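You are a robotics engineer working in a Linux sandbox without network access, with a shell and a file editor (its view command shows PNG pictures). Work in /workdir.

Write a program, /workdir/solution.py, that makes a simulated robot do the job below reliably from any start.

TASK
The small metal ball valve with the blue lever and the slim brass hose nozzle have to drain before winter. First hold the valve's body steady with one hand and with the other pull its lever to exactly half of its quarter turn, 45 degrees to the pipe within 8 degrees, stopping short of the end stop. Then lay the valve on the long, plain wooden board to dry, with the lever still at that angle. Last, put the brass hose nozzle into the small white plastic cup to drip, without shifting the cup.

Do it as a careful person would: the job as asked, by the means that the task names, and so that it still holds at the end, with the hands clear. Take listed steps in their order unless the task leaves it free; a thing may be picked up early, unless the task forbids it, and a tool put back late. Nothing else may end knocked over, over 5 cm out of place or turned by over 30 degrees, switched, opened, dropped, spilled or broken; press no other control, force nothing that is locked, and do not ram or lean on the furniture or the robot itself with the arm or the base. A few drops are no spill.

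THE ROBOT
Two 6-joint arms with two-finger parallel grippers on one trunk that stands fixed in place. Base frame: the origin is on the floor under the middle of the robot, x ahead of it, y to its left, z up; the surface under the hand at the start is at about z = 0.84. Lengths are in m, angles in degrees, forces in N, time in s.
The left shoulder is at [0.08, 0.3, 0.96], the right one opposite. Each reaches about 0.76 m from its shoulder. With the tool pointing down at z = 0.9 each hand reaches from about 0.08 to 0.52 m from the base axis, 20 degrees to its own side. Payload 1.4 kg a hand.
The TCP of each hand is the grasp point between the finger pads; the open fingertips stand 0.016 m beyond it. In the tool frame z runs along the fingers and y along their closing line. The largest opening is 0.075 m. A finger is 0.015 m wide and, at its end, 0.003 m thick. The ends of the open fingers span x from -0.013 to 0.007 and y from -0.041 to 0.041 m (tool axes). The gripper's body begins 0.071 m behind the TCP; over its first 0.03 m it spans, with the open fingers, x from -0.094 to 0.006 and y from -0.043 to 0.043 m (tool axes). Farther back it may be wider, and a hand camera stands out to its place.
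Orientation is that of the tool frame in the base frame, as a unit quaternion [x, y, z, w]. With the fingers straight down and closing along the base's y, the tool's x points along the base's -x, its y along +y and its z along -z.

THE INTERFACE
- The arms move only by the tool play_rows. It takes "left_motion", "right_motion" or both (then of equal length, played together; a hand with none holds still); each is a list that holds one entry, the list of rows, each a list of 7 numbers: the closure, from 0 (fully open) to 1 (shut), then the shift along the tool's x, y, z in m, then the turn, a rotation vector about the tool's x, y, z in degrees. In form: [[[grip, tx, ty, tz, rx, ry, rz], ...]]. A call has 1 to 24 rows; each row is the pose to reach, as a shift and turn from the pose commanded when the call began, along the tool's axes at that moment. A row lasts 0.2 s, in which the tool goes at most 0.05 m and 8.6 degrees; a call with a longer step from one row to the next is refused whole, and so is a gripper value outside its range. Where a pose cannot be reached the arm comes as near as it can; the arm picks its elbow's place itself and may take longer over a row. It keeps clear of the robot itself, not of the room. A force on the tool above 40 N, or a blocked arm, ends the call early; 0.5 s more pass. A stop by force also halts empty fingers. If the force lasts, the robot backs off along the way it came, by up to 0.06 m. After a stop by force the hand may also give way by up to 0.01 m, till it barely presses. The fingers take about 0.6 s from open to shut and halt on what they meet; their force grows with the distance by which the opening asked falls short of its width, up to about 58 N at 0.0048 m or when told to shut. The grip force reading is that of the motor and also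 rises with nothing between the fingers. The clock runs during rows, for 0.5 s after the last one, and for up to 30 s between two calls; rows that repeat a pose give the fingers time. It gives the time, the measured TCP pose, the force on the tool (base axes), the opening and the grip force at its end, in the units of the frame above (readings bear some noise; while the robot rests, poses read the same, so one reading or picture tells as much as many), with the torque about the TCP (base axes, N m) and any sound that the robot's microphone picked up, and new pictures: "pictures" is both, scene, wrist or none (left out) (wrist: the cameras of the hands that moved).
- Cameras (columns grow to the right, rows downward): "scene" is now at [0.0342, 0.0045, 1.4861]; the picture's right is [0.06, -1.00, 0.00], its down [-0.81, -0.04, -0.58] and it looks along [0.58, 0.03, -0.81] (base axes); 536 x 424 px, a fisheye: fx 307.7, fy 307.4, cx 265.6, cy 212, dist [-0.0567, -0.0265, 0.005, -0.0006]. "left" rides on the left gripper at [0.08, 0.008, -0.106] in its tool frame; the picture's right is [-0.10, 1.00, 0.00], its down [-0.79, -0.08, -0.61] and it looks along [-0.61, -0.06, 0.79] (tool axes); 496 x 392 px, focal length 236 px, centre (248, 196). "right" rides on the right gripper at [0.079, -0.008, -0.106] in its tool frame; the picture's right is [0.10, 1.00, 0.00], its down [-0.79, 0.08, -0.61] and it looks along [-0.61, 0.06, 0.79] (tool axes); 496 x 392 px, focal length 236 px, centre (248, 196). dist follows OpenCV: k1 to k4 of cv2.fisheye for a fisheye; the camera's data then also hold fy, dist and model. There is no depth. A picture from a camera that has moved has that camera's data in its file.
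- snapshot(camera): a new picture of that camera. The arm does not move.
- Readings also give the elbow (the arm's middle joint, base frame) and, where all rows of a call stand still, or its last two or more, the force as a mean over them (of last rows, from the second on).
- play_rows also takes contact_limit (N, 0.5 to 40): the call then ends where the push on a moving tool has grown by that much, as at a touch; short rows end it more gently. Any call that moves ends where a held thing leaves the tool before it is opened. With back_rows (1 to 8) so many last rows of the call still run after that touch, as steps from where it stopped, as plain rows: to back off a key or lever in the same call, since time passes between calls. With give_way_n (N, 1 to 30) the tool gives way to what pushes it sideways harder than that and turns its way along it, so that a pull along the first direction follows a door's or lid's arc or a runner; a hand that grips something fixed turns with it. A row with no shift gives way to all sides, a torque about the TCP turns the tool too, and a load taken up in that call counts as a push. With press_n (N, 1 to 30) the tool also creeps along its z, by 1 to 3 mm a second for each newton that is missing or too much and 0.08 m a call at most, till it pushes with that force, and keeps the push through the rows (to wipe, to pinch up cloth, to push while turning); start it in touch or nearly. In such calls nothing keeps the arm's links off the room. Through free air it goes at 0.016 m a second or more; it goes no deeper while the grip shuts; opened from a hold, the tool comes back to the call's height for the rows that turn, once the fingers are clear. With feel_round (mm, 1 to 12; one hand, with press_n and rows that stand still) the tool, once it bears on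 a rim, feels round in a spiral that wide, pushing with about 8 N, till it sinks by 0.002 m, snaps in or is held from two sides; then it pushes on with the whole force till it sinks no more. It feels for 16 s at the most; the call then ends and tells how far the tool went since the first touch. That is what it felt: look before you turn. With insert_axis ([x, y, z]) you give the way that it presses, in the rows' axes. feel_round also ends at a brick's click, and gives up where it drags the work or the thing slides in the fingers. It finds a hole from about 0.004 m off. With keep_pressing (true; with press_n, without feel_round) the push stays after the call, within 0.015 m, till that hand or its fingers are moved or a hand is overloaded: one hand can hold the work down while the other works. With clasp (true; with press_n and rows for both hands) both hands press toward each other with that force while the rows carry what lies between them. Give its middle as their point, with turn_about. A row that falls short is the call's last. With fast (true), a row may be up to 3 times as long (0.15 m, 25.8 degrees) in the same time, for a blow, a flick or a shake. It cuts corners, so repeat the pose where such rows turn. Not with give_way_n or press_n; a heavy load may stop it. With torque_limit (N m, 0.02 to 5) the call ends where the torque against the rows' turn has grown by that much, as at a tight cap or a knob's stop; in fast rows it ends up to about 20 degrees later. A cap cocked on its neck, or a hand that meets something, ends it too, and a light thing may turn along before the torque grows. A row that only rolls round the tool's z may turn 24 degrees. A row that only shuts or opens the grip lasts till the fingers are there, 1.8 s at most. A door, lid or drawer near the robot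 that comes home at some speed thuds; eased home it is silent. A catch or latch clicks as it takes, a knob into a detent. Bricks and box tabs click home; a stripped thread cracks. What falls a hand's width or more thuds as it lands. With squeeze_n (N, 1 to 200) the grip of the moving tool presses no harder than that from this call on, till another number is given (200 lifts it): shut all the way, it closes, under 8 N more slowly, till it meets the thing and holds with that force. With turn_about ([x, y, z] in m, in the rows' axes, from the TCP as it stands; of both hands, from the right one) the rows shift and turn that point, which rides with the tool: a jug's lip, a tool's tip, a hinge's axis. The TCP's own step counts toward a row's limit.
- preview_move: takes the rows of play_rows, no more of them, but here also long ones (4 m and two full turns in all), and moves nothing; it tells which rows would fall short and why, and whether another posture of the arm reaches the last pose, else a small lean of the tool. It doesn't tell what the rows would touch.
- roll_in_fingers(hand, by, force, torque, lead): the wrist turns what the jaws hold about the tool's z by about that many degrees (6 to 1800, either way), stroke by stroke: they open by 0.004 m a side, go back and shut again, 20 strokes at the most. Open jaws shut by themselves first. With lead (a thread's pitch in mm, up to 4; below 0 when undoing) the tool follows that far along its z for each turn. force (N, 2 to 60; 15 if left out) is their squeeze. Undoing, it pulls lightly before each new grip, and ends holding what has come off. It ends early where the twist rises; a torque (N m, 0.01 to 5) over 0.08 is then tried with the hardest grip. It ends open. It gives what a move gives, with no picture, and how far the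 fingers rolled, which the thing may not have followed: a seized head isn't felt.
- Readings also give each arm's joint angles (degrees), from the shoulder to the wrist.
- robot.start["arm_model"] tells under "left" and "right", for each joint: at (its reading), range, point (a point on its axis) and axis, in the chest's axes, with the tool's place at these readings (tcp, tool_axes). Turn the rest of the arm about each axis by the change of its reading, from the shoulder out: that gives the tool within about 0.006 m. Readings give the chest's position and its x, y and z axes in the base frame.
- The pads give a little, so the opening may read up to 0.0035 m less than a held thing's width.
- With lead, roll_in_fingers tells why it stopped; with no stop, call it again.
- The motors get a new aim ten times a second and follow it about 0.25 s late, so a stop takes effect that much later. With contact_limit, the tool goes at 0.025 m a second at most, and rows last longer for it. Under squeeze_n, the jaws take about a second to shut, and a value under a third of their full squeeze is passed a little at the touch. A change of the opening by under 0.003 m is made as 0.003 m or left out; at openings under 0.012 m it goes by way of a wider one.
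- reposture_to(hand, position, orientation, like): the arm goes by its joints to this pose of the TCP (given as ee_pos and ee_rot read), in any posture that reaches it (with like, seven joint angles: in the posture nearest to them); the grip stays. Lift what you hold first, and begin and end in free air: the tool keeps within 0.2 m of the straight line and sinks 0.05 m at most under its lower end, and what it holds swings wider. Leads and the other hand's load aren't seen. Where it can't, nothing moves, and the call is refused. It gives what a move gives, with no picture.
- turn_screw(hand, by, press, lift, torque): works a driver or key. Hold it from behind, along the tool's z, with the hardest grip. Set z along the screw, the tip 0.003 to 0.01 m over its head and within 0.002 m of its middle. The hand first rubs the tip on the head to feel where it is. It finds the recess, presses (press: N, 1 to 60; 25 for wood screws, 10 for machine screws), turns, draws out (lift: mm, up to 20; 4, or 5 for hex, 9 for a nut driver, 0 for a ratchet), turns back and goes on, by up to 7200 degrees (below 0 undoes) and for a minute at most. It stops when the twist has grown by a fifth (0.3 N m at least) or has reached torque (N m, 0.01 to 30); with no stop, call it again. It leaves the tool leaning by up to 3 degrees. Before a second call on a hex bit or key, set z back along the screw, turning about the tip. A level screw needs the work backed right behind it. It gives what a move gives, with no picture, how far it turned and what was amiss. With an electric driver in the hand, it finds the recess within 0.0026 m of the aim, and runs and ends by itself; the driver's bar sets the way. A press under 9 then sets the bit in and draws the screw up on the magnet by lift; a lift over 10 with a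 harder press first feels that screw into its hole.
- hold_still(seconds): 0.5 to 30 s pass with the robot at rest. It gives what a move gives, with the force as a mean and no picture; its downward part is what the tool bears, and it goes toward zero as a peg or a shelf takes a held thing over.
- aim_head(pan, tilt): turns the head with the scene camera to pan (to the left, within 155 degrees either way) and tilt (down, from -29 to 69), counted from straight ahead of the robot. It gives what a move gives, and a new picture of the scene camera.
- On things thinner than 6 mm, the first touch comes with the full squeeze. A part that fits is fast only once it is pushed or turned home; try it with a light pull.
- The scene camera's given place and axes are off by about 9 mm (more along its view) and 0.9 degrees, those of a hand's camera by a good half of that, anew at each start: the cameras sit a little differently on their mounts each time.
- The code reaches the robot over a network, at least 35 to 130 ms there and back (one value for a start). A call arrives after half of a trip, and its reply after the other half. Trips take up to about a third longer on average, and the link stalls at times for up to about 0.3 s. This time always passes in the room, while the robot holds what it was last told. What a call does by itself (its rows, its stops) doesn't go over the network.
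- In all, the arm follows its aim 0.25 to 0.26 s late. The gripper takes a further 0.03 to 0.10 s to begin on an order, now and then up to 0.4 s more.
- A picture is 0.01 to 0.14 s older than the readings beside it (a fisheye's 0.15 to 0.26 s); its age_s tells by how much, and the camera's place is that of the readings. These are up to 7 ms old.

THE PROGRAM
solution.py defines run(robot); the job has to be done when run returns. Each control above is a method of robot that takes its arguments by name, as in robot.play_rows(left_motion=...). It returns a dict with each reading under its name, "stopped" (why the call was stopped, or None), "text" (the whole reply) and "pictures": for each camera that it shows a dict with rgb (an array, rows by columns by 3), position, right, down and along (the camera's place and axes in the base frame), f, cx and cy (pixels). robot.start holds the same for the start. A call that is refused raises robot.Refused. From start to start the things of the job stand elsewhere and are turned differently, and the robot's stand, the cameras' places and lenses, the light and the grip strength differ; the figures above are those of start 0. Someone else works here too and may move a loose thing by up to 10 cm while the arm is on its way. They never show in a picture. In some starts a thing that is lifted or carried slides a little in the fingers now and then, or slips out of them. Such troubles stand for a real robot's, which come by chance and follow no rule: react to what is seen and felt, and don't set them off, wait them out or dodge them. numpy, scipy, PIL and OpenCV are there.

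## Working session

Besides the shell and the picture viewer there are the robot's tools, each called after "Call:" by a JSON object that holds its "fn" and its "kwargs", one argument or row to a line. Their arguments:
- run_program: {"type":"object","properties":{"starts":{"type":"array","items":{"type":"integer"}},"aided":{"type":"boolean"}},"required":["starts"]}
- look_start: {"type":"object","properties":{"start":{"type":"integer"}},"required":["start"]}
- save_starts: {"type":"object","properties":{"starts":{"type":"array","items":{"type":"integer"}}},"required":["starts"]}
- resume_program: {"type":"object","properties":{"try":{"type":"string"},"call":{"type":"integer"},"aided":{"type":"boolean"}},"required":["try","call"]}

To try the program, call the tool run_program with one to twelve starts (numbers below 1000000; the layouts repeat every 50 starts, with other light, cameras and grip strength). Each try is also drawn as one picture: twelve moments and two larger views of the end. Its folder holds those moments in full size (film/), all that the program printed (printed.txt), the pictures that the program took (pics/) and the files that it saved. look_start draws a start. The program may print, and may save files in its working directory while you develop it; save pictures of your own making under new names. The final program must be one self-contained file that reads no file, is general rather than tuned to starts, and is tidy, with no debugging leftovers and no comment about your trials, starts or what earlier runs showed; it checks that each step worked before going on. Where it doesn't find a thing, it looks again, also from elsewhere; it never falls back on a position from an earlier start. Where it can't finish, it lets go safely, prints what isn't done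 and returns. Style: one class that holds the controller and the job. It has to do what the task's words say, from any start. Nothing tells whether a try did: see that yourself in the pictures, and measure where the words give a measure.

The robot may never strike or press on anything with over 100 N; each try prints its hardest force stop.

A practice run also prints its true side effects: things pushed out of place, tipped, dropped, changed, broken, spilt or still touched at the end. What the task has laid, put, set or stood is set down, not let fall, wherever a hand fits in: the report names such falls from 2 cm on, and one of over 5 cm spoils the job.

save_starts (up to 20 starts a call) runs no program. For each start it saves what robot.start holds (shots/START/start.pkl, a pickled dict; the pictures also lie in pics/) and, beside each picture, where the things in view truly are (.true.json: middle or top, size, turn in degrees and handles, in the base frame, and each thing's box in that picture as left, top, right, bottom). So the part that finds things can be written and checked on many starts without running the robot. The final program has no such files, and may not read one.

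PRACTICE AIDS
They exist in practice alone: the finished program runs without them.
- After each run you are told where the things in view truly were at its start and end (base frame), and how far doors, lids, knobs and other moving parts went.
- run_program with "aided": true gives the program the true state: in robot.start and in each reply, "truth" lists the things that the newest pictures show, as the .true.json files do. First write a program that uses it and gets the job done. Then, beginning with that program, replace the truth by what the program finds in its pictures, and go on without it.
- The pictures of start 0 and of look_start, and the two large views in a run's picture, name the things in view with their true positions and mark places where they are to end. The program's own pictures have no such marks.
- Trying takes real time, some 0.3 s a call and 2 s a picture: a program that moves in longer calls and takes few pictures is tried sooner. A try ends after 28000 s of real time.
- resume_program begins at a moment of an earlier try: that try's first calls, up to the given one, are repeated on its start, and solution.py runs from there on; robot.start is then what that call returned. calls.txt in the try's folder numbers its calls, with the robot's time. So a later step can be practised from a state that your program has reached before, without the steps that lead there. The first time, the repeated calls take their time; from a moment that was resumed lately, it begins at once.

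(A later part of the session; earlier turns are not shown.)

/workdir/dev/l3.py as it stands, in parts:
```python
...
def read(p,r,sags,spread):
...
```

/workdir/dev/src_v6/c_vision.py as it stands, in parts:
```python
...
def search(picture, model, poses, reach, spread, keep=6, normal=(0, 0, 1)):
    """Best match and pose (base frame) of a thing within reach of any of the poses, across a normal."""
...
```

```bash
cd /workdir && cat src/a_head.py src/b_shapes.py src/d_arm.py; cat dev/dbg.py
```

```text
"""Half-close a ball valve, lay it on the board, and stand the hose nozzle in the cup.

Poses are 4 x 4 matrices in metres and angles are degrees; shapes are drawn in millimetres.
Things are found by fitting the outlines of their shapes to the pictures: the head camera
tells roughly where they stand, and the hand cameras guide the last centimetres.
"""
from contextlib import suppress
from functools import lru_cache
from itertools import product
from types import SimpleNamespace

import cv2
import numpy as np
from numpy.linalg import inv, norm
from scipy import ndimage
from scipy.linalg import null_space
from scipy.spatial import ConvexHull
from scipy.spatial.transform import Rotation

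TABLE = 0.84
BOARD_TOP = TABLE + 0.02
SIDE = {"left": 1.0, "right": -1.0}


# ---------------------------------------------------------------- poses

def frame(place=(0, 0, 0), axes=np.eye(3)):
    """Pose from a place and axes; either may be a stack."""
    place, axes = np.asarray(place, float), np.asarray(axes, float)
    pose = np.zeros(np.broadcast_shapes(place.shape[:-1], axes.shape[:-2]) + (4, 4))
    pose[..., :3, :3], pose[..., :3, 3], pose[..., 3, 3] = axes, place, 1
    return pose


def shift(x=0.0, y=0.0, z=0.0):
    return frame(np.stack(np.broadcast_arrays(x, y, z), -1))


def turn(axis, angle):
    vectors = np.asarray(angle, float)[..., None] * np.eye(3)["xyz".index(axis)]
    axes = Rotation.from_rotvec(vectors.reshape(-1, 3), degrees=True).as_matrix()
    return frame(axes=axes.reshape(np.shape(angle) + (3, 3)))


def tool(heading, tilt):
    """Hand with its fingers down, then raised by tilt toward the heading."""
    return turn("z", heading) @ turn("y", 180 - np.asarray(tilt))


def apply(pose, points):
    moved = np.atleast_2d(points) @ np.swapaxes(pose[..., :3, :3], -1, -2) + pose[..., None, :3, 3]
    return moved[..., 0, :] if np.ndim(points) == 1 else moved


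def rotation_vector(pose):
    return Rotation.from_matrix(pose[:3, :3]).as_rotvec(degrees=True)


def from_vectors(place, rotation):
    return frame(place, Rotation.from_rotvec(rotation, degrees=True).as_matrix())


def bearing(vector):
    return np.degrees(np.arctan2(vector[..., 1], vector[..., 0]))


def steepened(hand, most):
    """The hand, turned about its grasp point until its tilt is no more than this."""
    return hand @ turn("y", (np.degrees(np.arctan2(-hand[..., 2, 0], -hand[..., 2, 2])) - most).clip(0))


def wrap(angle):
    return (angle + 180) % 360 - 180


def grid(*ranges):
    """All combinations of the values, as one flat array for each range."""
    return [g.ravel() for g in np.meshgrid(*ranges, indexing="ij")]


# ---------------------------------------------------------------- shapes

ROUND = ("cup", "nozzle")


def lathe(*profile, sides=24):
    """Corners of a turned part from (height, radius) pairs."""
    angles = np.arange(sides) * 2 * np.pi / sides
    return np.array([[r * np.cos(a), r * np.sin(a), z] for z, r in profile for a in angles])


def block(xs, ys, zs):
    return np.array(list(product(xs, ys, zs)), float)


def convex_parts(name, lever):
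    """Convex parts of a thing, its foot at the origin. The first part bears its colour."""
    if name == "board":
        return [block((-110, 110), (-50, 50), (0, 20))]
    if name == "nozzle":
        return [lathe((15, 10.1), (56, 11.6), (70, 10.9), (85, 4.3)), lathe((0, 14.2), (16, 14.2))]
    if name == "cup":
        return [lathe((0, 35), (60, 36)), lathe((60, 38.7), (66, 38.7)), lathe((65.9, 32), (66.1, 32))]
    arc = np.radians(np.arange(-90, 91, 15))
    edge = [(14.3, -8), (14.3, 8), *zip(34 + 8 * np.cos(arc), 8 * np.sin(arc))]
    sleeve = np.array([[x, y, z] for x, y in edge for z in (49.2, 51.6)])
    pipe = [lathe((17.5, 15.3), (42.5, 15.3), sides=6), lathe((-17.5, 15.3), (-42.5, 15.3), sides=6),
            lathe((-17.5, 12.5), (-7, 17), (7, 17), (17.5, 12.5)), lathe((-42.6, 7.8), (42.6, 7.8), sides=16)]
    return [apply(turn("z", -lever), sleeve), *(part[:, ::-1] + [0, 0, 17] for part in pipe),
            lathe((30, 6.8), (43.5, 6.8), sides=16), lathe((45.5, 5.5), (51.3, 5.5), sides=12)]


@lru_cache(maxsize=None)
def shape(name, lever=0):
    """Points along all edges of a thing, with what is needed to tell which of them show."""
    parts, rows, planes = convex_parts(name, lever), [], []
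    for number, corners in enumerate(parts):
        hull = ConvexHull(corners)
        normals = hull.equations[:, :3]
        planes.append(np.unique(hull.equations.round(5), axis=0) * [1, 1, 1, 0.001])
        for face, side in product(range(len(normals)), range(3)):
            other = hull.neighbors[face, side]
            if other > face and normals[face] @ normals[other] < 0.9995:
                a, b = corners[np.delete(hull.simplices[face], side)]
                length = norm(b - a)
                count = max(1, round(length / (6 if name == "board" else 2.5)))
                rows += [[*(a + (k + 0.5) / count * (b - a)) / 1000, *(b - a) / length,
                          *normals[face], *normals[other], length / count, number] for k in range(count)]
    rows, corners = np.array(rows), np.vstack(parts) / 1000
    coloured = rows[rows[:, 13] == 0, :3]
    core = (coloured[::len(coloured) // 16] + coloured.mean(0)) / 2
    if name == "board":
        core = block(np.linspace(-95, 95, 9), (-36, -12, 12, 36), (20,)) / 1000
    return dict(name=name, points=rows[:, :3], along=rows[:, 3:6], normals=(rows[:, 6:9], rows[:, 9:12]),
                length=rows[:, 12], coloured=rows[:, 13] == 0, planes=planes, core=core,
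                corners=corners, middle=(corners.min(0) + corners.max(0)) / 2,
                size=norm(corners.max(0) - corners.min(0)))


def rolled(angle):
    """The valve, rolled about its pipe."""
    return shift(z=0.017) @ turn("x", angle) @ shift(z=-0.017)


def fallen(name, lever):
    """The ways in which a thing lies after a fall."""
    if name == "valve":
        return list(rolled([-107, 103, 70] if lever > 10 else [-105, 105]))
    return [shift(-0.042, 0, 0.016) @ turn("y", 98)] if name == "nozzle" else []

# ---------------------------------------------------------------- arm and hand

LIMITS = np.array([[-140, 140], [-88, 118], [2, 175], [-88, 88], [-88, 88], [-118, 118]])
UPPER_ARM, FOREARM, WRIST, CRANK = 0.264, 0.2522, 0.074, 13.75
FLANGE = np.array([0.044, 0, 0.1663])
FINGERTIPS = np.array([[0.0049, -0.0396, 0.016], [0.0049, 0.0396, 0.016]])
WIDEST = 0.075


def shoulder(hand):
    return np.array([0.06, 0.3 * SIDE[hand], 0.96])


def joints_for(hand, poses):
    """Joint angles for tool poses, and the reach that is left over."""
    x, z = poses[..., :3, 0], poses[..., :3, 2]
    wrist = apply(poses, -FLANGE) - shoulder(hand)
    azimuth = np.radians(bearing(wrist))
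    out = np.stack([np.cos(azimuth), np.sin(azimuth), 0 * azimuth], -1)
    swing = np.arcsin((z * np.cross([0, 0, 1], out)).sum(-1).clip(-1, 1))
    pitch = np.arctan2((z * out).sum(-1), z[..., 2]) % (2 * np.pi)
    ahead = norm(wrist[..., :2], axis=-1) - 0.02 - WRIST * np.sin(pitch)
    above = wrist[..., 2] - WRIST * np.cos(pitch)
    span = np.hypot(ahead, above)
    bend = np.arccos(((span ** 2 - UPPER_ARM ** 2 - FOREARM ** 2) / (2 * UPPER_ARM * FOREARM)).clip(-1, 1))
    lift = np.arctan2(ahead, above) - np.arctan2(FOREARM * np.sin(bend), UPPER_ARM + FOREARM * np.cos(bend))
    elbow = bend + np.radians(CRANK)
    unrolled = out * np.cos(pitch)[..., None] - np.sin(pitch)[..., None] * [0, 0, 1]
    roll = np.arctan2((x * np.cross(z, unrolled)).sum(-1), (x * unrolled).sum(-1))
    angles = np.stack([azimuth, lift, elbow, pitch - lift - elbow, swing, roll], -1)
    return np.degrees(angles), UPPER_ARM + FOREARM - span


def poses_for(hand, angles):
    azimuth, lift, elbow, nod, swing, roll = angles.T
    return (frame(shoulder(hand)) @ turn("z", azimuth) @ shift(x=0.02) @ turn("y", lift) @ shift(z=UPPER_ARM)
            @ turn("y", elbow - CRANK) @ shift(z=FOREARM) @ turn("y", nod + CRANK) @ shift(z=WRIST)
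            @ turn("x", -swing) @ turn("z", roll) @ frame(FLANGE))


def eased(hand, pose):
    """A pose near this one at which the arm is neither stretched nor at the end of a joint."""
    inward = (shoulder(hand) - apply(pose, -FLANGE)) * [1, 1, 0]
    pose = frame(inward / norm(inward) * 1.2 * max(0, 0.008 - joints_for(hand, pose)[1])) @ pose
    angles = joints_for(hand, pose[None])[0].clip(LIMITS[:, 0] + 7, LIMITS[:, 1] - 7)
    return poses_for(hand, angles)[0]


def hand_parts(opening):
    """Points all over the hand (tool frame): both fingers, the body, the wrist and the camera."""
    finger = np.array([[x, 500 * opening + y, 16 - back]
                       for back in np.linspace(0, 87, 7) for y in (0, 3 + 0.22 * back)
                       for x in np.linspace(-10 - 0.95 * back, 7, 2 + int(back / 20))])
    body = block(np.linspace(-94, 6, 6), np.linspace(-52, 52, 6), (-75, -105))
    wrist = lathe(*((z, 38) for z in range(-250, -120, 30)), sides=10) - [44, 0, 0]
    camera = np.vstack([block((70, 85, 100), (-22, 0, 22), (-128, -97)), block((25, 48), (-10, 10), (-112,))])
    return [part / 1000 for part in (finger, finger * [1, -1, 1], body, wrist, camera)]


def standoff(grasp, back):
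    """The hand drawn back from a grasp, and a little up."""
    return shift(z=0.3 * back) @ grasp @ shift(z=-back)


def distance_to(name, pose, points):
    """Distance of points from a box or cylinder around a thing."""
    model = shape(name)
    half = model["corners"].max(0) - model["middle"]
    x, y, z = np.moveaxis(abs(apply(inv(pose), points) - model["middle"]), -1, 0)
    sides = [np.hypot(x, y) - half[0]] if name in ROUND else [x - half[0], y - half[1]]
    beyond = np.stack([*sides, z - half[2]])
    return norm(beyond.clip(0), axis=0) + beyond.max(0).clip(None, 0)


def strain(room):
    """Cost that is 0 with a full margin (room 1) and grows steeply as the margin runs out."""
    return (1 - room).clip(0) ** 2 + 10 * (0.15 - room).clip(0)


def camera_offset(picture, camera):
    """How far a hand's camera sits from its given place, judged by the dark tips of the open fingers.

    None where they do not stand out against a bright ground.
    """
    across = []
    for u, v in project(picture, apply(inv(camera), FINGERTIPS)).round().astype(int):
        patch = picture["lab"][v - 22:v + 45, u - 40:u + 41, 0]
        ground = np.median(patch[:10])
        patch = cv2.resize(patch, None, fx=4, fy=4, interpolation=cv2.INTER_CUBIC)
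        dark, _ = ndimage.label(patch < ground / 2 + 7.5)
        rows, columns = np.nonzero(dark == np.bincount(dark[-8:].ravel(), minlength=2)[1:].argmax() + 1)
        if ground < 55 or not len(rows) or rows.min() < 8:
            return None
        apex = columns[rows < rows.min() + 8].mean() + 0.5
        right, down = apex / 4 + u - 40 - picture["cx"], rows.min() / 4 + v - 22 - picture["cy"]
        ray = camera[:3, :3] @ [right, down, picture["f"]]
        across.append(np.eye(3) - np.outer(ray, ray) / (ray @ ray))
    place = np.linalg.solve(sum(across), sum(a @ tip for a, tip in zip(across, FINGERTIPS)))
    offset = place - camera[:3, 3]
    return offset if norm(offset) < 0.02 and norm(across[0] @ (FINGERTIPS[0] - place)) < 0.0015 else None


# ======== development logging ========
import pickle, time, traceback
_STACK = []; _LOG = open('log.txt', 'w'); _REC = []; _depth = [0]; _JOB = []
def _p(*a): print('  ' * _depth[0] + ' '.join(map(str, a)), file=_LOG, flush=True)
def _s(x):
    if isinstance(x, np.ndarray) and x.shape == (4, 4):
        return '[%d %d %d|%d %d %d]' % (*np.round(x[:3, 3] * 1000), *np.round(Rotation.from_matrix(x[:3, :3]).as_euler('ZYX', degrees=True)))
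    if isinstance(x, np.ndarray): return str(np.round(x, 3).tolist()) if x.size < 8 else 'arr'
    if isinstance(x, dict): return '{}'
    if isinstance(x, SimpleNamespace): return '<%s %s c%.2f o%d %s %s>' % (x.name, x.hand, x.cost, x.opening * 1000, 'D' if x.direct else '-', _s(x.pose))
    if isinstance(x, (tuple, list)): return '(' + ' '.join(map(_s, x)) + ')'
    if isinstance(x, float): return '%.3f' % x
    return str(x)
def _wrap(name, quiet=False):
    f = getattr(Job, name, None)
    if f is None: return
    def g(self, *a, **k):
        _JOB[:] = [self]
        if not quiet: _p('>', name, *map(_s, a), 't=%.0f' % self.reading['t'], '#%d' % _N[0]); _depth[0] += 1
        _STACK.append(name)
        try: r = f(self, *a, **k)
        except Exception as e:
            if not getattr(e, '_told', 0): _p('! %s: %r' % ('/'.join(_STACK), e)); e._told = 1
            raise
        finally:
            _STACK.pop()
            if not quiet: _depth[0] -= 1
        if name in ('settle', 'travel'):
            _p(name, a[0][0], _s(a[1]), 'miss', np.round((self.pose(a[0]) - a[1])[:3, 3] * 1000).astype(int).tolist(), 'clear %d' % (1000 * self.clearance(a[0], self.pose(a[0]), self.width(a[0]))), '#%d' % _N[0], 'F', np.round(self.reading[a[0] + '_wrist_force']).astype(int).tolist())
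        elif name == 'grip': _p('grip', a[0][0], self.width(a[0]), self.reading[a[0] + '_gripper_force'])
        elif name == 'calibrate': _p('mount', *[np.round(m * 1000, 1) for m in self.mount_error.values()])
        elif name == 'check_hold': _p('hold', _s(inv(self.load.hold)), self.width(self.load.hand))
        elif name == 'read_lever': _p('lever', self.lever)
        elif name == 'survey': _p(*[n + _s(t) for n, t in self.things.items()])
        elif name == 'relocate': _p('head_error', _s(self.head_error), _s(self.things[a[0]]))
        elif name == 'choose_grasp':
            if not _busy[0]: _p(name, _s(r))
        elif r is not None: _p('=', name, _s(r))
        return r
    setattr(Job, name, g)
_busy = [0]; _N = [0]
def _mute(name):
    f = getattr(Job, name, None)
    if f is None: return
    def g(self, *a, **k):
        _busy[0] += 1
        try: return f(self, *a, **k)
        finally: _busy[0] -= 1
    setattr(Job, name, g)
for _n in 'choose_spot choose_rest choose_nudge'.split(): _mute(_n)
for _n in 'survey inspect pick take nudge set_down lower set_lever pull_lever lay_valve drain_valve drain_nozzle stand_nozzle present_valve recover confirm_cup nozzle_in_cup reposture'.split(): _wrap(_n)
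for _n in 'calibrate relocate find find_cup settle travel grip check_hold read_lever choose_grasp choose_spot choose_rest choose_posture choose_nudge'.split(): _wrap(_n, True)
_search = search
def search(picture, model, poses, *a, **k):
    score, pose = _search(picture, model, poses, *a, **k)
    _REC.append(dict(pic={k: v for k, v in picture.items() if k not in ('lab', 'slopes', 'colour', 'free', 'tints', 'brass')}, free=picture['free'].astype(bool), name=model['name'],
                     lever=_JOB[0].lever if _JOB else 0, where=list(_STACK), poses=poses if len(poses) < 40 else None, args=a, pose=pose, score=score, truth=_TRUTH[0]))
    mid = model['middle']; near = min(poses, key=lambda T: norm(apply(T, mid) - apply(pose, mid)) + norm(T[:3, :3] - pose[:3, :3]) / 20)
    _p('fit%d' % (len(_REC) - 1), model['name'], '%.2f' % score, _s(pose), 'd', np.round((apply(pose, mid) - apply(poses[len(poses) // 2] if len(poses) < 40 else near, mid)) * 1000).astype(int).tolist())
    return score, pose
class _Robot:
    def __init__(self, robot): self._r = robot; self.start = robot.start; self.Refused = robot.Refused; self._seen = {}
    def __getattr__(self, name):
        def call(**k):
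            r = getattr(self._r, name)(**k); _N[0] += 1
            for l in r['text'].split('\n'):
                if 'short' in l or 'sound' in l.lower() or 'heard' in l: _p('~', l[:150])
            if r.get('stopped'): _p('~ STOP', r['stopped'])
            if name == 'play_rows' and _depth[0] and _TRACE[0]:
                h = 'left' if 'left_motion' in k else 'right'; _p('.', np.round(np.array(r[h + '_ee_pos']) * 1000, 1).tolist())
            if name == 'snapshot': _TRUTH[0] = r.get('truth')
            for t in r.get('truth', []):
                n = t['name']
                if n in ('ball valve', 'ball valve lever', 'hose nozzle', 'mixing cup', 'oak shelf board'):
                    v = t['now'] if 'now' in t else (t['centre'], t['yaw'], t['tilt'])
                    if self._seen.get(n) != v: _p('   TRUE', n, v); self._seen[n] = v
            return r
        return call
_TRACE = [0]; _TRUTH = [None]
_lower = Job.lower
def _lower2(self, *a, **k):
    _TRACE[0] = 1
    try: return _lower(self, *a, **k)
    finally: _TRACE[0] = 0
Job.lower = _lower2
_run = run
def run(robot):
    try: _run(_Robot(robot))
    except Exception: _p(traceback.format_exc()[-700:]); print(traceback.format_exc()[-300:])
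    finally: pickle.dump(_REC, open('rec.pkl', 'wb'))
```

```bash
cd /workdir && cat src/c_vision.py; cat dev/edit.py dev/ev2.sh dev/sum.py
```

```text
# ---------------------------------------------------------------- pictures

# How far a fit may stray from its guess: along and about the base's x, y and z.
FLAT = (0.01, 0.01, 0.003, 1, 1, 10)
LOOSE = (0.015, 0.015, 0.015, 4, 4, 8)
NEAR = (0.008, 0.008, 0.008, 1.5, 1.5, 3)
TIGHT = (0.003, 0.003, 0.003, 3, 3, 3)


def camera_pose(picture):
    axes = np.column_stack([picture["right"], picture["down"], picture["along"]])
    return frame(picture["position"], Rotation.from_matrix(axes).as_matrix())


def prepare(picture):
    """Adds the camera's pose and, for each thing, how well each pixel has its colour."""
    rgb, pose = picture["rgb"].astype(np.float32) / 255, camera_pose(picture)
    lab = cv2.cvtColor(rgb, cv2.COLOR_RGB2Lab)
    red, green, blue = cv2.split(cv2.GaussianBlur(rgb, (0, 0), 0.7))
    warmth, redness = (red - blue) / (red + blue + 0.04), (red - green) / (red + green + 0.04)
    warmth -= np.percentile(warmth[red > 0.25], 25).clip(-0.08, 0.08)
    table = block(np.linspace(0.4, 0.7, 20), np.linspace(-0.3, 0.15, 30), [TABLE])
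    table = project(picture, apply(inv(pose), table))
    wood = sample(redness, table)[sample(warmth, table) > 0.04]
    redness -= np.median(wood) if len(wood) else 0
    pattern = norm(cv2.morphologyEx(cv2.blur(lab, (3, 3)), cv2.MORPH_GRADIENT, np.ones((5, 5))), axis=-1)
    board = np.minimum.reduce([(redness / 0.015 - 0.6).clip(0.52), 3.5 - redness / 0.04,
                               warmth / 0.04 - 1, 3 - pattern / 6])
    colours = dict(valve=(-warmth - 0.03) / 0.08, nozzle=(warmth - 0.4) / 0.25,
                   cup=np.minimum(2.2 - abs(warmth - 0.03) / 0.06, red / 0.15 - 1),
                   board=cv2.morphologyEx(board, cv2.MORPH_OPEN, np.ones((5, 5))))
    colours = {name: match.clip(0, 1) for name, match in colours.items()}
    tints = dict(valve=(0, 0, -1), nozzle=(-0.25, 0.25, 1))  # how they differ from what is around them, in Lab
    brass = colours["nozzle"]
    if "dist" not in picture:  # a hand camera often sees the lever edge-on, and glare all over the nozzle
        colours["valve"] = colours["valve"].clip(0.7)
        colours["nozzle"] = ndimage.maximum_filter(cv2.blur(brass, (3, 3)), 21).clip(0, 0.78)
        del tints["nozzle"]
    return dict(picture, pose=pose, lab=lab, slopes={}, free=np.ones_like(red), tints=tints, colour=colours, brass=brass)


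def only_changes(picture, earlier):
    """The picture, with the colours of the valve and the nozzle only near what has changed since."""
    now, then = (np.log(cv2.GaussianBlur(np.float32(p["rgb"]), (0, 0), 1) + 20) for p in (picture, earlier))
    here, there = (project(p, apply(inv(camera_pose(p)), [0.55, 0, TABLE])) for p in (picture, earlier))
    then = ndimage.shift(then, [*(here - there)[::-1], 0], order=1, mode="nearest")
    then += np.median((now - then)[then.min(-1) > 4.4], axis=0)
    around = np.ones((5, 5))
    change = norm(now - now.clip(cv2.erode(then, around), cv2.dilate(then, around)), axis=-1)
    share = cv2.blur(np.float32(change > 0.15), (15, 15))
    near = ndimage.maximum_filter((share / 0.25 - 1).clip(0, 1), 21)
    return dict(picture, colour=dict(valve=near, nozzle=near * picture["colour"]["nozzle"]))


def discounted(picture, name, places):
    """The picture, with a thing's colour made weaker around places where it was sought in vain."""
    colour = picture["colour"][name]
    for place in places:
        middle = project(picture, apply(inv(picture["pose"]), place)).round().astype(int).tolist()
        colour = colour * cv2.circle(np.ones_like(colour), middle, 18, 0.5, -1)
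    return dict(picture, colour={name: colour})


def project(picture, points):
    """Pixels of points that are given in the camera's frame."""
    flat = points[..., :2] / np.maximum(points[..., 2:], 1e-3)
    if "dist" in picture:
        radius = np.maximum(norm(flat, axis=-1, keepdims=True), 1e-9)
        angle = np.arctan(radius)
        flat = flat * angle * np.polyval([*picture["dist"][::-1], 1], angle ** 2) / radius
    return flat * [picture["f"], picture.get("fy", picture["f"])] + [picture["cx"] - 0.5, picture["cy"] - 0.5]


def sample(image, pixels):
    table = pixels.reshape(-1, pixels.shape[-2], 2).astype(np.float32)
    return cv2.remap(image, table, None, cv2.INTER_LINEAR).reshape(pixels.shape[:-1] + image.shape[2:])


def outline(picture, model, pose):
    """Edge points that show at this pose (camera frame): place, pixel, outward normal, tinted, weight."""
    eye = inv(pose)[:3, 3]
    first, second = (((eye - model["points"]) * normal).sum(1) > 0 for normal in model["normals"])
    crease = (model["normals"][0] * model["normals"][1]).sum(1) < 0.7
    tinted = model["coloured"] & (model["name"] in picture["tints"])
    shown = np.flatnonzero((first != second) | (crease & first & ~tinted))
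    for planes in model["planes"]:
        points = model["points"][shown]
        height = points @ planes[:, :3].T + planes[:, 3] + 0.0003
        rate = (eye - points) @ planes[:, :3].T + 1e-12
        enters = np.where(rate < 0, -height / rate, 0).max(1)
        leaves = np.where(rate >= 0, -height / rate, 1).min(1)
        shown = shown[enters >= leaves]
    points, tinted = model["points"][shown], tinted[shown]
    pixels, ahead, outside = (project(picture, apply(pose, points + 0.001 * step))
                              for step in (0, model["along"][shown], sum(model["normals"])[shown]))
    length = norm(ahead - pixels, axis=1) + 1e-9
    normals = (ahead - pixels)[:, ::-1] * [1, -1] / length[:, None]
    normals *= np.where(((outside - pixels) * normals).sum(1) < 0, -1, 1)[:, None]
    return points, pixels, normals, tinted, length * model["length"][shown] * np.where(tinted, 2.5, 1)


def edge_evidence(picture, model, pixels, normals, tinted, blur=0.7):
    """Strength of the picture's edges across the normals, and how surely (0 to 1) they run that way."""
    if blur not in picture["slopes"]:
        smooth = cv2.GaussianBlur(picture["lab"], (0, 0), blur)
        picture["slopes"][blur] = [cv2.Sobel(smooth, -1, k, 1 - k, scale=(blur + 0.7) / 11.2) for k in (1, 0)]
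    gx, gy = (sample(slope, pixels) for slope in picture["slopes"][blur])
    nx, ny = np.float32(normals[:, :1]), np.float32(normals[:, 1:])
    tint = np.float32(picture["tints"].get(model["name"], (0, 0, 0)))
    stress = np.float32((0.2, 2.25, 2.25) if model["name"] == "nozzle" else (1, 1, 1))  # hue tells brass best
    across, along = (np.where(tinted, -g @ tint, np.sqrt(g ** 2 @ stress))
                     for g in (gx * nx + gy * ny, gx * ny - gy * nx))
    across = np.maximum(across, 0) * sample(picture["free"], pixels)
    return across, across ** 2 / (across ** 2 + 4 * along ** 2 + 9)


def match(picture, model, pose, moves=np.zeros((1, 3)), blur=0.7):
    """How well (0 to 1) the picture shows the thing at this pose (camera frame) after each move."""
    points, _, normals, tinted, weight = outline(picture, model, pose)
    if len(moves) > 1:
        every = slice(None, None, len(points) // 60 + 1)
        points, normals, tinted, weight = points[every], normals[every], tinted[every], weight[every]
    pixels = project(picture, apply(pose, points) + moves[:, None])
    seen = np.maximum(sample(picture["free"], pixels) @ weight, 0.6 * weight.sum())
    edges = edge_evidence(picture, model, pixels, normals, tinted, blur)[1] @ weight / seen
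    if model["name"] == "nozzle":  # no brass should stick out of its outline
        edges *= (1 - 2 * sample(picture["brass"], pixels + (4 + 2 * blur) * normals) @ weight / seen).clip(0.1)
    core = project(picture, apply(pose, model["core"]) + moves[:, None])
    free = sample(picture["free"], core)
    colour = ((sample(picture["colour"][model["name"]], core) * free).sum(1) + 1) / (free.sum(1) + 2)
    return edges * np.minimum(1, 0.1 + colour)


def refine(picture, model, pose, prior, spread, reaches):
    """Draws a pose (camera frame) onto the picture's edges, within a spread (base axes) about the prior."""
    axes = np.kron(np.eye(2), (picture["pose"] @ prior)[:3, :3])
    stiffness = axes.T @ np.diag(np.r_[spread[:3], np.radians(spread[3:])] ** -2) @ axes
    stiffness[5, 5] += 1e5 * (model["name"] in ROUND)
    middle = model["middle"]
    for reach in reaches:
        points, pixels, normals, tinted, weight = outline(picture, model, pose)
        steps = np.linspace(-2 * reach, 2 * reach, 25)
        strength, sure = edge_evidence(picture, model, pixels + steps[:, None, None] * normals, normals, tinted)
        peak = (strength[1:-1] >= strength[:-2]) & (strength[1:-1] > strength[2:])
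        appeal = np.sqrt(strength) * sure * np.exp(-0.5 * (steps / reach) ** 2)[:, None]
        best, each = (appeal[1:-1] * peak).argmax(0) + 1, np.arange(len(points))
        low, top, high = (strength[best + k, each] for k in (-1, 0, 1))
        between = np.clip(0.5 * (low - high) / np.minimum(low - 2 * top + high, -1e-6), -0.5, 0.5)
        miss = steps[best] + (steps[1] - steps[0]) * between
        weight = weight * sure[best, each] * peak[best - 1, each] / 12
        nudges = [*np.eye(3), *(np.cross(axis, points - middle) for axis in np.eye(3))]
        slope = np.stack([((project(picture, apply(pose, points + 1e-4 * nudge)) - pixels) * normals).sum(1)
                          for nudge in nudges], 1) * 1e4
        drift = inv(prior) @ pose
        drift = np.r_[apply(drift, middle) - middle, np.radians(rotation_vector(drift))]
        change = np.zeros(6)
        for _ in range(5):
            trust = weight / ((reach / 2) ** 2 + (miss - slope @ change) ** 2)
            change = np.linalg.solve(slope.T @ (slope * trust[:, None]) + stiffness,
                                     slope.T @ (trust * miss) - stiffness @ drift)
        pose = pose @ from_vectors(middle + change[:3], np.degrees(change[3:])) @ frame(-middle)
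    return pose


def search(picture, model, poses, reach, spread, keep=6, normal=(0, 0, 1)):
    """Best match and pose (base frame) of a thing within reach of any of the poses, across a normal."""
    view = inv(picture["pose"])
    pixel = norm(apply(view @ poses[0], model["middle"])) / picture["f"]
    step = max(1.5 * pixel, model["size"] / 30)
    blur = round(max(0.7, 0.6 * step / pixel), 1)
    span = np.arange(-int(reach / step), int(reach / step) + 1) * step
    moves = np.column_stack(grid(span, span)) @ null_space([normal]).T
    found = []
    for pose in poses:
        scores = match(picture, model, view @ pose, moves @ view[:3, :3].T, blur).reshape(len(span), -1)
        peaks = np.flatnonzero(scores == ndimage.maximum_filter(scores, 5))
        found += [(scores.flat[k], frame(moves[k]) @ pose) for k in peaks]
    reaches = np.geomspace(2.5 * blur, 1.2, 6)
    fits = [refine(picture, model, view @ pose, view @ pose, spread, reaches)
            for _, pose in sorted(found, key=lambda pair: -pair[0])[:keep]]
    score, pose = max(((match(picture, model, fit)[0], fit) for fit in fits), key=lambda pair: pair[0])
    return score, picture["pose"] @ pose


def search_table(picture, model, rests, support):
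    """Best match and pose of a thing anywhere on the table, resting in one of the given ways."""
    x, y = grid(np.arange(0.35, 0.85, 0.08), np.arange(-0.4, 0.41, 0.08))
    cells = shift(x, y, support(model["name"], x, y))
    colour = ndimage.maximum_filter(cv2.blur(picture["colour"][model["name"]], (3, 3)), 45)
    likely = sample(colour, project(picture, apply(inv(picture["pose"]) @ cells, model["middle"]))) > 0.5
    poses = [cell @ rest for cell in cells[likely] for rest in rests]
    spread = FLAT if "dist" in picture else LOOSE
    return search(picture, model, poses, 0.044, spread, keep=14) if poses else (0.0, np.eye(4))


def fit_lever(picture, pose):
    """Best match, lever angle and pose (camera frame) of a valve that is about at this pose."""
    angle = 45
    for span, step in ((51, 6), (6, 2), (2, 1)):
        angles = range(angle - span, angle + span + 1, step)
        fits = [refine(picture, shape("valve", each), pose, pose, TIGHT, (3, 2, 1.2)) for each in angles]
        scores = [match(picture, shape("valve", each), fit)[0] for each, fit in zip(angles, fits)]
        angle, pose = angles[np.argmax(scores)], fits[np.argmax(scores)]
    return max(scores), angle, pose
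import re
def sub(path, old, new, count=1):
    p='/workdir/src/'+path; s=open(p).read()
    assert old in s, old[:60]
    open(p,'w').write(s.replace(old,new,count))
def method(name, text, path='e_job.py', indent='    '):
    """replace a whole def"""
    p='/workdir/src/'+path; s=open(p).read()
    m=re.search(r'^%sdef %s\(.*?(?=^\n*%s(def |# ---|@)|^\n*(def |class |# ---)|\Z)'%(indent,name,indent), s, re.S|re.M)
    assert m, name
    open(p,'w').write(s[:m.start()]+text.strip('\n')+'\n'+s[m.end():] if text else s[:m.start()]+s[m.end():].lstrip('\n'))
#!/bin/bash
# main events of a run after a pattern
awk -v p="$2" '$0 ~ p {f=1} f' /workdir/runs/$1/log.txt | grep -E '> take|> nudge|choose_spot|!|~|grip [rl] 0.0[0-3].* [3-6][0-9]\.|TRUE (oak|mixing)|valve\[|> set_down' | sed 's/board\[.*\(valve\[[^]]*\]\).*/\1/; s/  */ /g' | cut -c1-${3:-125}
# python3 dev/sum.py 020 -> one block per try
import sys,glob,re,ast,numpy as np
for pat in sys.argv[1:]:
  for d in sorted(glob.glob(f'/workdir/runs/{pat}*')):
    L=open(d+'/log.txt').read().split('\n'); T={}; T0={}; ev=[]; low=None; sc={}; cur='ball valve'; before='?'
    def add(e):
        if not ev or ev[-1]!=e: ev.append(e)
    for i,l in enumerate(L):
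        s=l.strip(); m=re.match(r'TRUE (.*?) ([\(\-\d].*)',s)
        if m:
            n=m[1]; v=ast.literal_eval(m[2]); T[n]=v; T0.setdefault(n,v)
        elif s.startswith('> lower'): low=1
        elif s.startswith('grip') and low: low=None; add('rel(%s)'%before)
        elif s.startswith('!'): low=None; add('\n   !%d '%(i+1)+re.sub(r'drain_\w+/|RuntimeError|[()\']','',s[2:])[:100]+'\n  ')
        elif s.startswith('~'): add('~'+re.sub(r'; short.*|\(1 is.*','',re.sub(r'.*\(row \d+: ','',s))[:28])
        elif s.startswith('lever'): add('L%s/%s'%(s.split()[1],T.get('ball valve lever')))
        elif s.startswith('> take'): g=s.split(); add('take:%s,%s,%s,%s,%s'%(g[2][1],g[3][0],g[4],g[5],g[6])); cur='ball valve' if 'valve' in g[2] else 'hose nozzle'
        elif s.startswith('hold'): g=re.findall(r'-?[\d.]+',s); add('h[%s %s %s|%s w%.0f]'%(g[0],g[1],g[2],g[4],float(g[6])*1000))
        elif s.startswith('> nudge'): add('NUDGE')
        elif s.startswith('> repost'): add('HOP')
        if low and s.startswith('.'):
            v=T.get(cur); before='z%s t%s'%(v[0][2],v[2]) if v else '?'
    cup=np.hypot(*(np.array(T['mixing cup'][0])-T0['mixing cup'][0])[:2])*1000 if 'mixing cup' in T else -1
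    P=open(d+'/printed.txt').read().strip()
    print(d.split('/')[-1],P[:8],'cup %.0f'%cup); print('  ',' '.join(ev)[:1500])
```

```bash
cd /workdir && ls runs | tail -10 && python3 dev/sum.py 040 | cut -c1-420 && sed -n '/> stand_nozzle/,$p' runs/040_start48/log.txt | cut -c1-150 | head -60
```

```text
039_start43
039_start44
040_start25
040_start39
040_start45
040_start46
040_start47
040_start48
040_start49
040_start63
040_start25 Done. cup 59
   take:v,r,c0.90,o75,D h[-31 0 17|43 w26] L0/0.0 L44/45.5 h[-31 0 17|44 w26] rel(z0.883 t5) take:n,l,c2.23,o75,D h[-8 5 65|65 w16] h[-12 7 64|71 w16] 
   !179 stand_nozzle: the nozzle does not go into the cup
   h[-16 11 64|71 w16] rel(z0.889 t21)
040_start39 Done. cup 1
   take:v,r,c0.14,o75,D h[-32 0 22|34 w26] L1/0.0 L2/0.0 L42/41.9 h[-32 0 22|37 w26] rel(z0.883 t2) take:n,l,c0.02,o75,D h[-2 1 56|42 w20] rel(z0.888 t7)
040_start45 Done. cup 2
   take:v,r,c3.84,o75,- ~~ STOP stopped in row 4 (rig h[33 0 25|48 w26] ~~ heard: thud ~~ STOP stopped in row 17 (ri 
   !51 travel: the valve slipped
   take:v,r,c5.43,o52,- h[-31 10 23|15 w28] rel(z0.865 t34) take:v,r,c9.09,o75,- h[-31 8 12|-19 w26] ~~ STOP stopped in row 7 (rig 
   !160 travel: the valve slipped
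   take:v,r,c3.51,o52,- h[-31 10 23|12 w26] rel(z0.866 t21) take:v,r,c0.13,o75,D h[-29 1 19|37 w26] L0/0.1 L46/44.2 h[-31 -6 22|37 w26] rel(z0.883 t2) take:n,l,c0.99,o75,D h[1 -1 63|66 w17] h[1 -1 63|67 w17] rel(z0.887 t1)
040_start46 Done. cup 1
   take:v,r,c0.34,o75,D ~~ STOP stopped in row 7 (rig 
   !43 pick/take: the valve slipped
   take:v,r,c0.21,o75,D h[-31 0 19|37 w26] L0/0.0 L46/45.2 h[-33 0 19|47 w26] rel(z0.883 t2) take:n,l,c0.22,o75,D h[2 -1 59|57 w18] h[2 -1 59|56 w18] rel(z0.888 t5)
040_start47 Done. cup 0
   take:v,r,c0.15,o75,D h[-28 0 18|36 w26] L-1/0.0 L0/0.0 L44/44.8 h[-29 0 18|40 w26] rel(z0.883 t2) take:n,r,c0.08,o75,D h[0 0 58|57 w19] h[0 0 58|57 w18] rel(z0.887 t2)
040_start48 Done. cup 5
   take:v,r,c1.58,o75,D h[-33 0 21|57 w26] L0/0.0 L44/45.0 h[-29 0 19|45 w26] rel(z0.883 t4) take:n,l,c1.49,o75,D h[0 0 58|63 w18] h[0 0 58|65 w18] rel(z0.888 t5)
040_start49 Done. cup 0
   take:v,r,c0.00,o75,D h[-31 0 17|39 w26] L-1/0.0 L44/44.2 h[-31 0 18|46 w26] rel(z0.884 t5) take:n,l,c0.00,o75,D h[2 -2 64|45 w16] h[2 -2 64|43 w16] rel(z0.887 t2)
040_start63 Done. cup 10
   take:v,r,c13.34,o75,- 
   !33 pick/take: the valve is not where it was
   take:v,l,c12.91,o75,- 
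   !73 pick/take: the fingers missed the valve
   take:v,l,c6.68,o75,- h[-36 -1 15|50 w26] h[-41 0 16|48 w26] rel(z0.863 t2) take:v,r,c0.04,o75,D h[-31 0 17|41 w26] L0/0.0 L45/46.3 h[-30 -1 17|50 w26] rel(z0.883 t4) take:n,l,c0.43,o75,D h[0 0 63|57 w17] rel(z0.887 t4)
  > stand_nozzle t=151 #96
       TRUE hose nozzle ([0.529, 0.163, 0.97], -8.0, 37)
    travel l [534 158 999|120 30 180] miss [-1, -4, -9] clear 61 #97 F [13, -3, 3]
    fit30 cup 0.62 [601 139 849|54 1 -2] d [-10, 5, 9]
    = find_cup [600 142 849|0 0 0]
    fit31 nozzle 0.53 [516 184 942|-14 27 24] d [0, 1, 1]
    hold [0 0 58|140 65 -180] 0.0177
       TRUE hose nozzle ([0.582, 0.179, 0.976], -13.0, 7)
    settle l [579 180 1005|120 60 -180] miss [1, 1, -4] clear 36 #100 F [-1, 0, -2]
    fit32 cup 0.55 [597 140 849|0 1 0] d [-2, -2, -1]
       TRUE hose nozzle ([0.601, 0.141, 0.984], -13.0, 6)
       TRUE hose nozzle ([0.606, 0.139, 0.979], -13.0, 6)
       TRUE hose nozzle ([0.605, 0.139, 0.968], -13.0, 6)
    settle l [601 137 997|120 60 -180] miss [0, 0, -4] clear 28 #104 F [2, 1, 0]
    > confirm_cup t=162 #104
      fit33 cup 0.56 [611 136 840|0 0 0] d [21, -24, 0]
      fit34 cup 0.59 [611 136 840|54 0 0] d [0, 0, 0]
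       TRUE hose nozzle ([0.605, 0.137, 0.932], -13.0, 6)
       TRUE hose nozzle ([0.604, 0.137, 0.925], -13.0, 6)
    settle l [601 137 951|120 60 -180] miss [0, -1, -2] clear -15 #107 F [0, 1, 0]
    > lower [601 137 911|120 60 -180] t=164 #107
      . [600.8, 136.2, 931.6]
         TRUE hose nozzle ([0.604, 0.137, 0.907], -13.0, 6)
      . [600.6, 136.8, 921.4]
         TRUE hose nozzle ([0.604, 0.137, 0.897], -13.0, 6)
      . [601.0, 136.6, 916.5]
         TRUE hose nozzle ([0.604, 0.137, 0.892], -13.0, 6)
      . [601.8, 135.9, 912.4]
         TRUE hose nozzle ([0.606, 0.137, 0.888], -13.0, 6)
      . [603.8, 136.2, 911.9]
         TRUE hose nozzle ([0.608, 0.136, 0.888], -13.0, 6)
      . [605.2, 135.3, 911.7]
         TRUE hose nozzle ([0.61, 0.136, 0.888], -13.0, 5)
         TRUE mixing cup ([0.601, 0.14, 0.873], -160.0, 0)
      . [607.0, 135.3, 911.2]
         TRUE hose nozzle ([0.611, 0.135, 0.888], -14.0, 5)
         TRUE mixing cup ([0.603, 0.14, 0.873], -160.0, 0)
      . [606.2, 135.3, 911.9]
    = lower True
       TRUE hose nozzle ([0.612, 0.138, 0.887], -10.0, 0)
       TRUE mixing cup ([0.605, 0.139, 0.873], -161.0, 0)
    grip l 0.0228 0.1
    grip l 0.0267 0.1
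  > nozzle_in_cup t=178 #118
    > survey cup t=178 #118
         TRUE hose nozzle ([0.612, 0.138, 0.887], -9.0, 0)
      travel l [330 360 1030|180 10 180] miss [3, -1, 7] clear 179 #119 F [5, 1, 3]
      fit35 cup 0.50 [615 134 840|0 0 0] d [25, -26, 0]
      fit36 cup 0.52 [615 134 840|84 0 0] d [5, -2, 0]
    board[497 -42 840|98 0 0] cup[615 134 840|84 0 0] valve[503 -35 860|94 0 0] nozzle[607 139 854|-21 1 4]
  = nozzle_in_cup True
```

```bash
cd /workdir && sed -n '/> stand_nozzle/,$p' runs/040_start25/log.txt | cut -c1-150 | head -70; cat dev/lagstat.py dev/cupstat.py
```

```text
  > stand_nozzle t=144 #92
       TRUE hose nozzle ([0.617, 0.266, 0.963], -139.0, 26)
    travel l [628 264 1007|170 42 180] miss [1, 0, -13] clear 75 #93 F [11, 0, 2]
    fit29 cup 0.48 [707 195 865|18 0 -1] d [-6, 4, 25]
    = find_cup [706 196 865|0 0 0]
    fit30 nozzle 0.55 [608 265 929|12 28 12] d [2, -1, -2]
    hold [-12 7 64|161 71 -179] 0.0162
       TRUE hose nozzle ([0.649, 0.215, 0.987], -140.0, 6)
    settle l [653 208 1029|171 61 -179] miss [-2, 2, -4] clear 51 #96 F [2, 0, 0]
    fit31 cup 0.36 [683 200 875|0 -3 1] d [-25, 4, 10]
       TRUE hose nozzle ([0.672, 0.208, 1.011], -141.0, 5)
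       TRUE hose nozzle ([0.673, 0.208, 1.0], -141.0, 5)
       TRUE hose nozzle ([0.673, 0.208, 0.994], -141.0, 5)
    settle l [674 203 1032|171 61 -179] miss [0, 0, -1] clear 56 #100 F [0, 0, 1]
    > confirm_cup t=154 #100
      fit32 cup 0.65 [712 193 840|0 0 0] d [-37, 33, 0]
      fit33 cup 0.65 [711 192 841|48 0 0] d [-1, 0, 1]
       TRUE hose nozzle ([0.674, 0.207, 0.95], -141.0, 5)
    settle l [674 203 986|171 61 -179] miss [1, 0, 1] clear 13 #102 F [2, 0, 1]
    > lower [674 203 946|171 61 -179] t=156 #102
      . [682.6, 201.1, 984.3]
         TRUE hose nozzle ([0.683, 0.206, 0.948], -141.0, 4)
      . [688.4, 199.8, 983.1]
         TRUE hose nozzle ([0.689, 0.204, 0.947], -142.0, 7)
      . [692.4, 199.8, 980.6]
         TRUE hose nozzle ([0.693, 0.203, 0.946], -142.0, 13)
      . [677.7, 202.1, 967.7]
         TRUE hose nozzle ([0.673, 0.208, 0.933], -141.0, 22)
         TRUE mixing cup ([0.658, 0.216, 0.874], 100.0, 1)
    = lower False
    ! drain_nozzle/stand_nozzle: RuntimeError('the nozzle does not go into the cup')
> recover t=162 #106
     TRUE mixing cup ([0.656, 0.217, 0.873], 100.0, 0)
     TRUE hose nozzle ([0.673, 0.208, 0.954], -141.0, 23)
     TRUE hose nozzle ([0.672, 0.208, 0.96], -140.0, 24)
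  settle l [678 202 1000|170 62 180] miss [0, 0, -4] clear 21 #109 F [-4, 1, -3]
> drain_nozzle t=166 #109
  > survey nozzle cup t=166 #109
       TRUE hose nozzle ([0.714, 0.106, 0.94], -150.0, 22)
    travel l [726 92 1003|164 66 -175] miss [0, 3, -4] clear 63 #110 F [-11, 3, -5]
       TRUE hose nozzle ([0.72, 0.104, 0.965], -151.0, 19)
    fit34 cup 0.58 [666 213 840|0 0 0] d [-4, -27, 0]
    fit35 cup 0.59 [665 217 840|24 1 0] d [-47, 25, 0]
  board[484 94 840|-4 0 0] cup[665 217 840|24 0 0] valve[487 103 860|-3 0 0]
  > stand_nozzle t=170 #112
       TRUE hose nozzle ([0.558, 0.236, 0.976], -164.0, 48)
    travel l [569 229 1007|141 36 -179] miss [1, -4, -8] clear 69 #113 F [9, -1, 2]
    fit36 cup 0.53 [666 216 858|24 -3 -3] d [-2, 0, 18]
    = find_cup [661 217 858|0 0 0]
    fit37 nozzle 0.36 [550 235 936|-16 33 13] d [1, -4, -2]
    hold [-16 11 64|160 71 180] 0.0162
       TRUE hose nozzle ([0.617, 0.263, 0.987], -171.0, 23)
    settle l [620 259 1023|140 61 180] miss [0, 1, -1] clear 46 #116 F [8, -1, 1]
    fit38 cup 0.50 [662 219 856|0 -2 2] d [0, 1, -2]
       TRUE hose nozzle ([0.651, 0.237, 0.995], -172.0, 21)
       TRUE hose nozzle ([0.653, 0.236, 0.985], -172.0, 21)
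       TRUE hose nozzle ([0.654, 0.233, 0.978], -172.0, 21)
    settle l [656 228 1013|140 61 180] miss [1, -2, -2] clear 37 #120 F [7, 2, 3]
    > confirm_cup t=181 #120
         TRUE hose nozzle ([0.654, 0.233, 0.977], -172.0, 21)
      fit39 cup 0.66 [666 217 840|0 0 0] d [-4, -23, 0]
      fit40 cup 0.66 [666 217 841|30 0 0] d [1, 0, 1]
       TRUE hose nozzle ([0.655, 0.233, 0.936], -172.0, 22)
       TRUE mixing cup ([0.655, 0.227, 0.875], 107.0, 6)
    settle l [656 228 967|140 61 180] miss [2, -1, 2] clear -5 #122 F [-4, 0, 0]
    > lower [656 228 927|140 61 180] t=183 #122
      . [656.1, 227.0, 946.4]
         TRUE hose nozzle ([0.654, 0.233, 0.913], -172.0, 22)
         TRUE mixing cup ([0.652, 0.229, 0.873], 104.0, 0)
      . [655.1, 228.0, 937.0]
import re,glob,sys,numpy as np
out=[]
for f in sorted(glob.glob('/workdir/runs/0[2-9]*/log.txt')):
    if f.split('/')[-2][:3]<sys.argv[1]: continue
    L=[l for l in open(f).read().split('\n') if 'TRUE' not in l]
    for i,l in enumerate(L):
        if '> lower' not in l: continue
        g=np.array(re.search(r'\[(.*?)\|',l)[1].split(),float); p=L[i-1] if 'settle' in L[i-1] or 'travel' in L[i-1] else L[i-2]
        if 'miss' not in p: continue
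        z=float(re.search(r'\[(.*?)\|',p)[1].split()[2])+eval(re.search(r'miss (\[.*?\])',p)[1])[2]
        h=z-g[2]; lag=0; worst=0; at=0
        for x in L[i+1:i+30]:
            if not x.strip().startswith('. ['): break
            step=max(5,h/2); nh=eval(x.strip()[2:])[2]-g[2]; sunk=h-nh
            if sunk>=.6*step:
                if lag+step-sunk>worst and lag: worst,at=lag,h
                lag=0
            else: lag+=step-sunk
            h=nh
        out.append((worst,at,f.split('/')[-2],'cup' if 'set_down' not in L[i-1] else 'set',g[:2],h))
print(len(out),'without any stall',sum(o[0]==0 for o in out))
for o in sorted(out,key=lambda o:-o[0])[:22]: print('%.0f at h=%.0f'%o[:2],*o[2:5],'end %.0f'%o[5])
print('cup ends',sorted(round(o[5]) for o in out if o[3]=='cup'))
import re,glob,sys,numpy as np
for f in sorted(glob.glob('/workdir/runs/0[3-9]*/log.txt')):
    if f.split('/')[-2][:3]<sys.argv[1]: continue
    L=open(f).read().split('\n'); cup=noz=None
    for i,l in enumerate(L):
        m=re.search(r'TRUE mixing cup \(\[(.*?)\]',l)
        if m: cup=np.array(eval(m[1]))*1000
        if '= find_cup' not in l or cup is None: continue
        first=np.array(re.search(r'\[(.*?)\|',l)[1].split(),float); s1=float(L[i-1].split()[2])
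        rest=L[i+1:i+60]; k=[n for n,x in enumerate(rest) if re.search(r'fit\d+ cup',x)]
        if not k: continue
        k=k[0]; s2=float(rest[k].split()[2]); d=np.array(eval(rest[k].split(' d ')[1]),float)
        e=[n for n,x in enumerate(rest) if n>k and 'settle' in x]
        if not e: continue
        nz=[re.search(r'TRUE hose nozzle \(\[(.*?)\], (.*?), (.*?)\)',x) for x in rest[:e[0]]]; nz=[m for m in nz if m]
        if not nz: continue
        noz=np.array(eval(nz[-1][1]))*1000; miss=np.array(eval(re.search(r'miss (\[.*?\])',rest[e[0]])[1]))
        now=noz-miss-cup-[0,0,-33+91+42.5]
        used=s2>(.3 if f.split('/')[-2][:3]>'035' else .25)
        e1,e2=(now-d,now) if used else (now,now+d)
        hold=[x for x in rest[:k] if 'hold' in x][0].split('|')[1].split()[1]
        print(f.split('/')[-2],'cup',cup[:2].astype(int),'tilt',hold,'first %.2f'%s1,e1.round().astype(int),'%2.0f'%np.hypot(*e1[:2]),'second %.2f'%s2,e2.round().astype(int),'%2.0f'%np.hypot(*e2[:2]), '' if used else 'unused')
```

```bash
cd /workdir && cat > dev/driftstat.py <<'EOF'
import re,glob,sys,numpy as np
free=[];end=[]
for f in sorted(glob.glob('/workdir/runs/0[2-9]*/log.txt')):
    if f.split('/')[-2][:3]<sys.argv[1]: continue
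    L=[l for l in open(f).read().split('\n') if 'TRUE' not in l]
    for i,l in enumerate(L):
        if '> lower' not in l: continue
        g=np.array(re.search(r'\[(.*?)\|',l)[1].split(),float); p=L[i-1] if 'settle' in L[i-1] or 'travel' in L[i-1] else L[i-2]
        if 'miss' not in p: continue
        P=np.array(re.search(r'\[(.*?)\|',p)[1].split(),float)+eval(re.search(r'miss (\[.*?\])',p)[1])
        kind='cup' if 'set_down' not in L[i-1] else 'set'
        lag=0; start=P; hist=[]
        pts=[]
        for x in L[i+1:i+30]:
            if not x.strip().startswith('. ['): break
            pts.append(np.array(eval(x.strip()[2:])))
        for Q in pts[:-1]:
            h=P[2]-g[2]; step=max(5,h/2); sunk=P[2]-Q[2]
            if sunk>=.6*step:
                if hist: free.append((f.split('/')[-2],kind,round(h),hist))
                lag=0; start=Q; hist=[]
            else:
                lag+=step-sunk; hist=hist+[(round(lag),round(float(np.hypot(*(Q-start)[:2])),1))]
            P=Q
        end.append((f.split('/')[-2],kind,round(P[2]-g[2]),hist))
print('FREE',len(free))
for o in sorted(free,key=lambda o:-o[3][-1][1])[:16]: print(*o)
print('END cup')
for o in [o for o in end if o[1]=='cup'][-32:]: print(*o)
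EOF
python3 dev/driftstat.py 036
```

```text
FREE 18
037_start26 set 22 [(9, 4.7)]
039_start36 cup 27 [(10, 3.6)]
040_start63 set 22 [(10, 3.6)]
038_start34 set 29 [(12, 3.4)]
040_start63 set 17 [(7, 1.9), (13, 3.3)]
038_start33 set 27 [(10, 2.7)]
039_start42 set 26 [(9, 2.3)]
039_start43 cup 6 [(2, 2.3)]
040_start39 set 0 [(3, 1.3), (5, 2.3)]
039_start38 set 22 [(7, 2.0)]
039_start42 set 10 [(4, 1.9)]
040_start47 set 20 [(6, 1.7)]
040_start49 cup 29 [(10, 1.7)]
037_start26 set 18 [(6, 1.6)]
038_start28 set 17 [(5, 1.5)]
036_start29 set 11 [(4, 1.4)]
END cup
039_start35 cup -4 [(3, 1.3), (8, 4.1)]
039_start36 cup 1 [(5, 2.0), (10, 4.3), (14, 6.4)]
039_start38 cup -3 [(2, 1.7), (7, 3.9)]
039_start39 cup -1 [(3, 2.0), (8, 4.4), (12, 5.5)]
039_start41 cup -1 [(3, 1.1), (8, 3.1), (12, 4.6)]
039_start42 cup -2 [(3, 1.6), (8, 4.1)]
039_start43 cup -2 [(4, 2.4), (9, 5.0)]
039_start44 cup 15 [(8, 4.4), (16, 1.8), (24, 1.6), (32, 0.9), (39, 1.4)]
040_start25 cup 35 [(18, 7.8), (36, 13.8), (52, 17.7)]
040_start25 cup -5 [(5, 2.2)]
040_start39 cup -2 [(4, 2.0), (8, 4.4)]
040_start45 cup 1 [(5, 2.4), (9, 4.1), (14, 5.6)]
040_start46 cup -4 [(5, 2.4), (10, 4.2)]
040_start47 cup -2 [(3, 3.0), (8, 5.0)]
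040_start48 cup 0 [(4, 2.0), (9, 3.5), (14, 5.2)]
040_start49 cup -2 [(4, 1.2), (9, 3.9)]
040_start63 cup -4 [(5, 1.7)]
```

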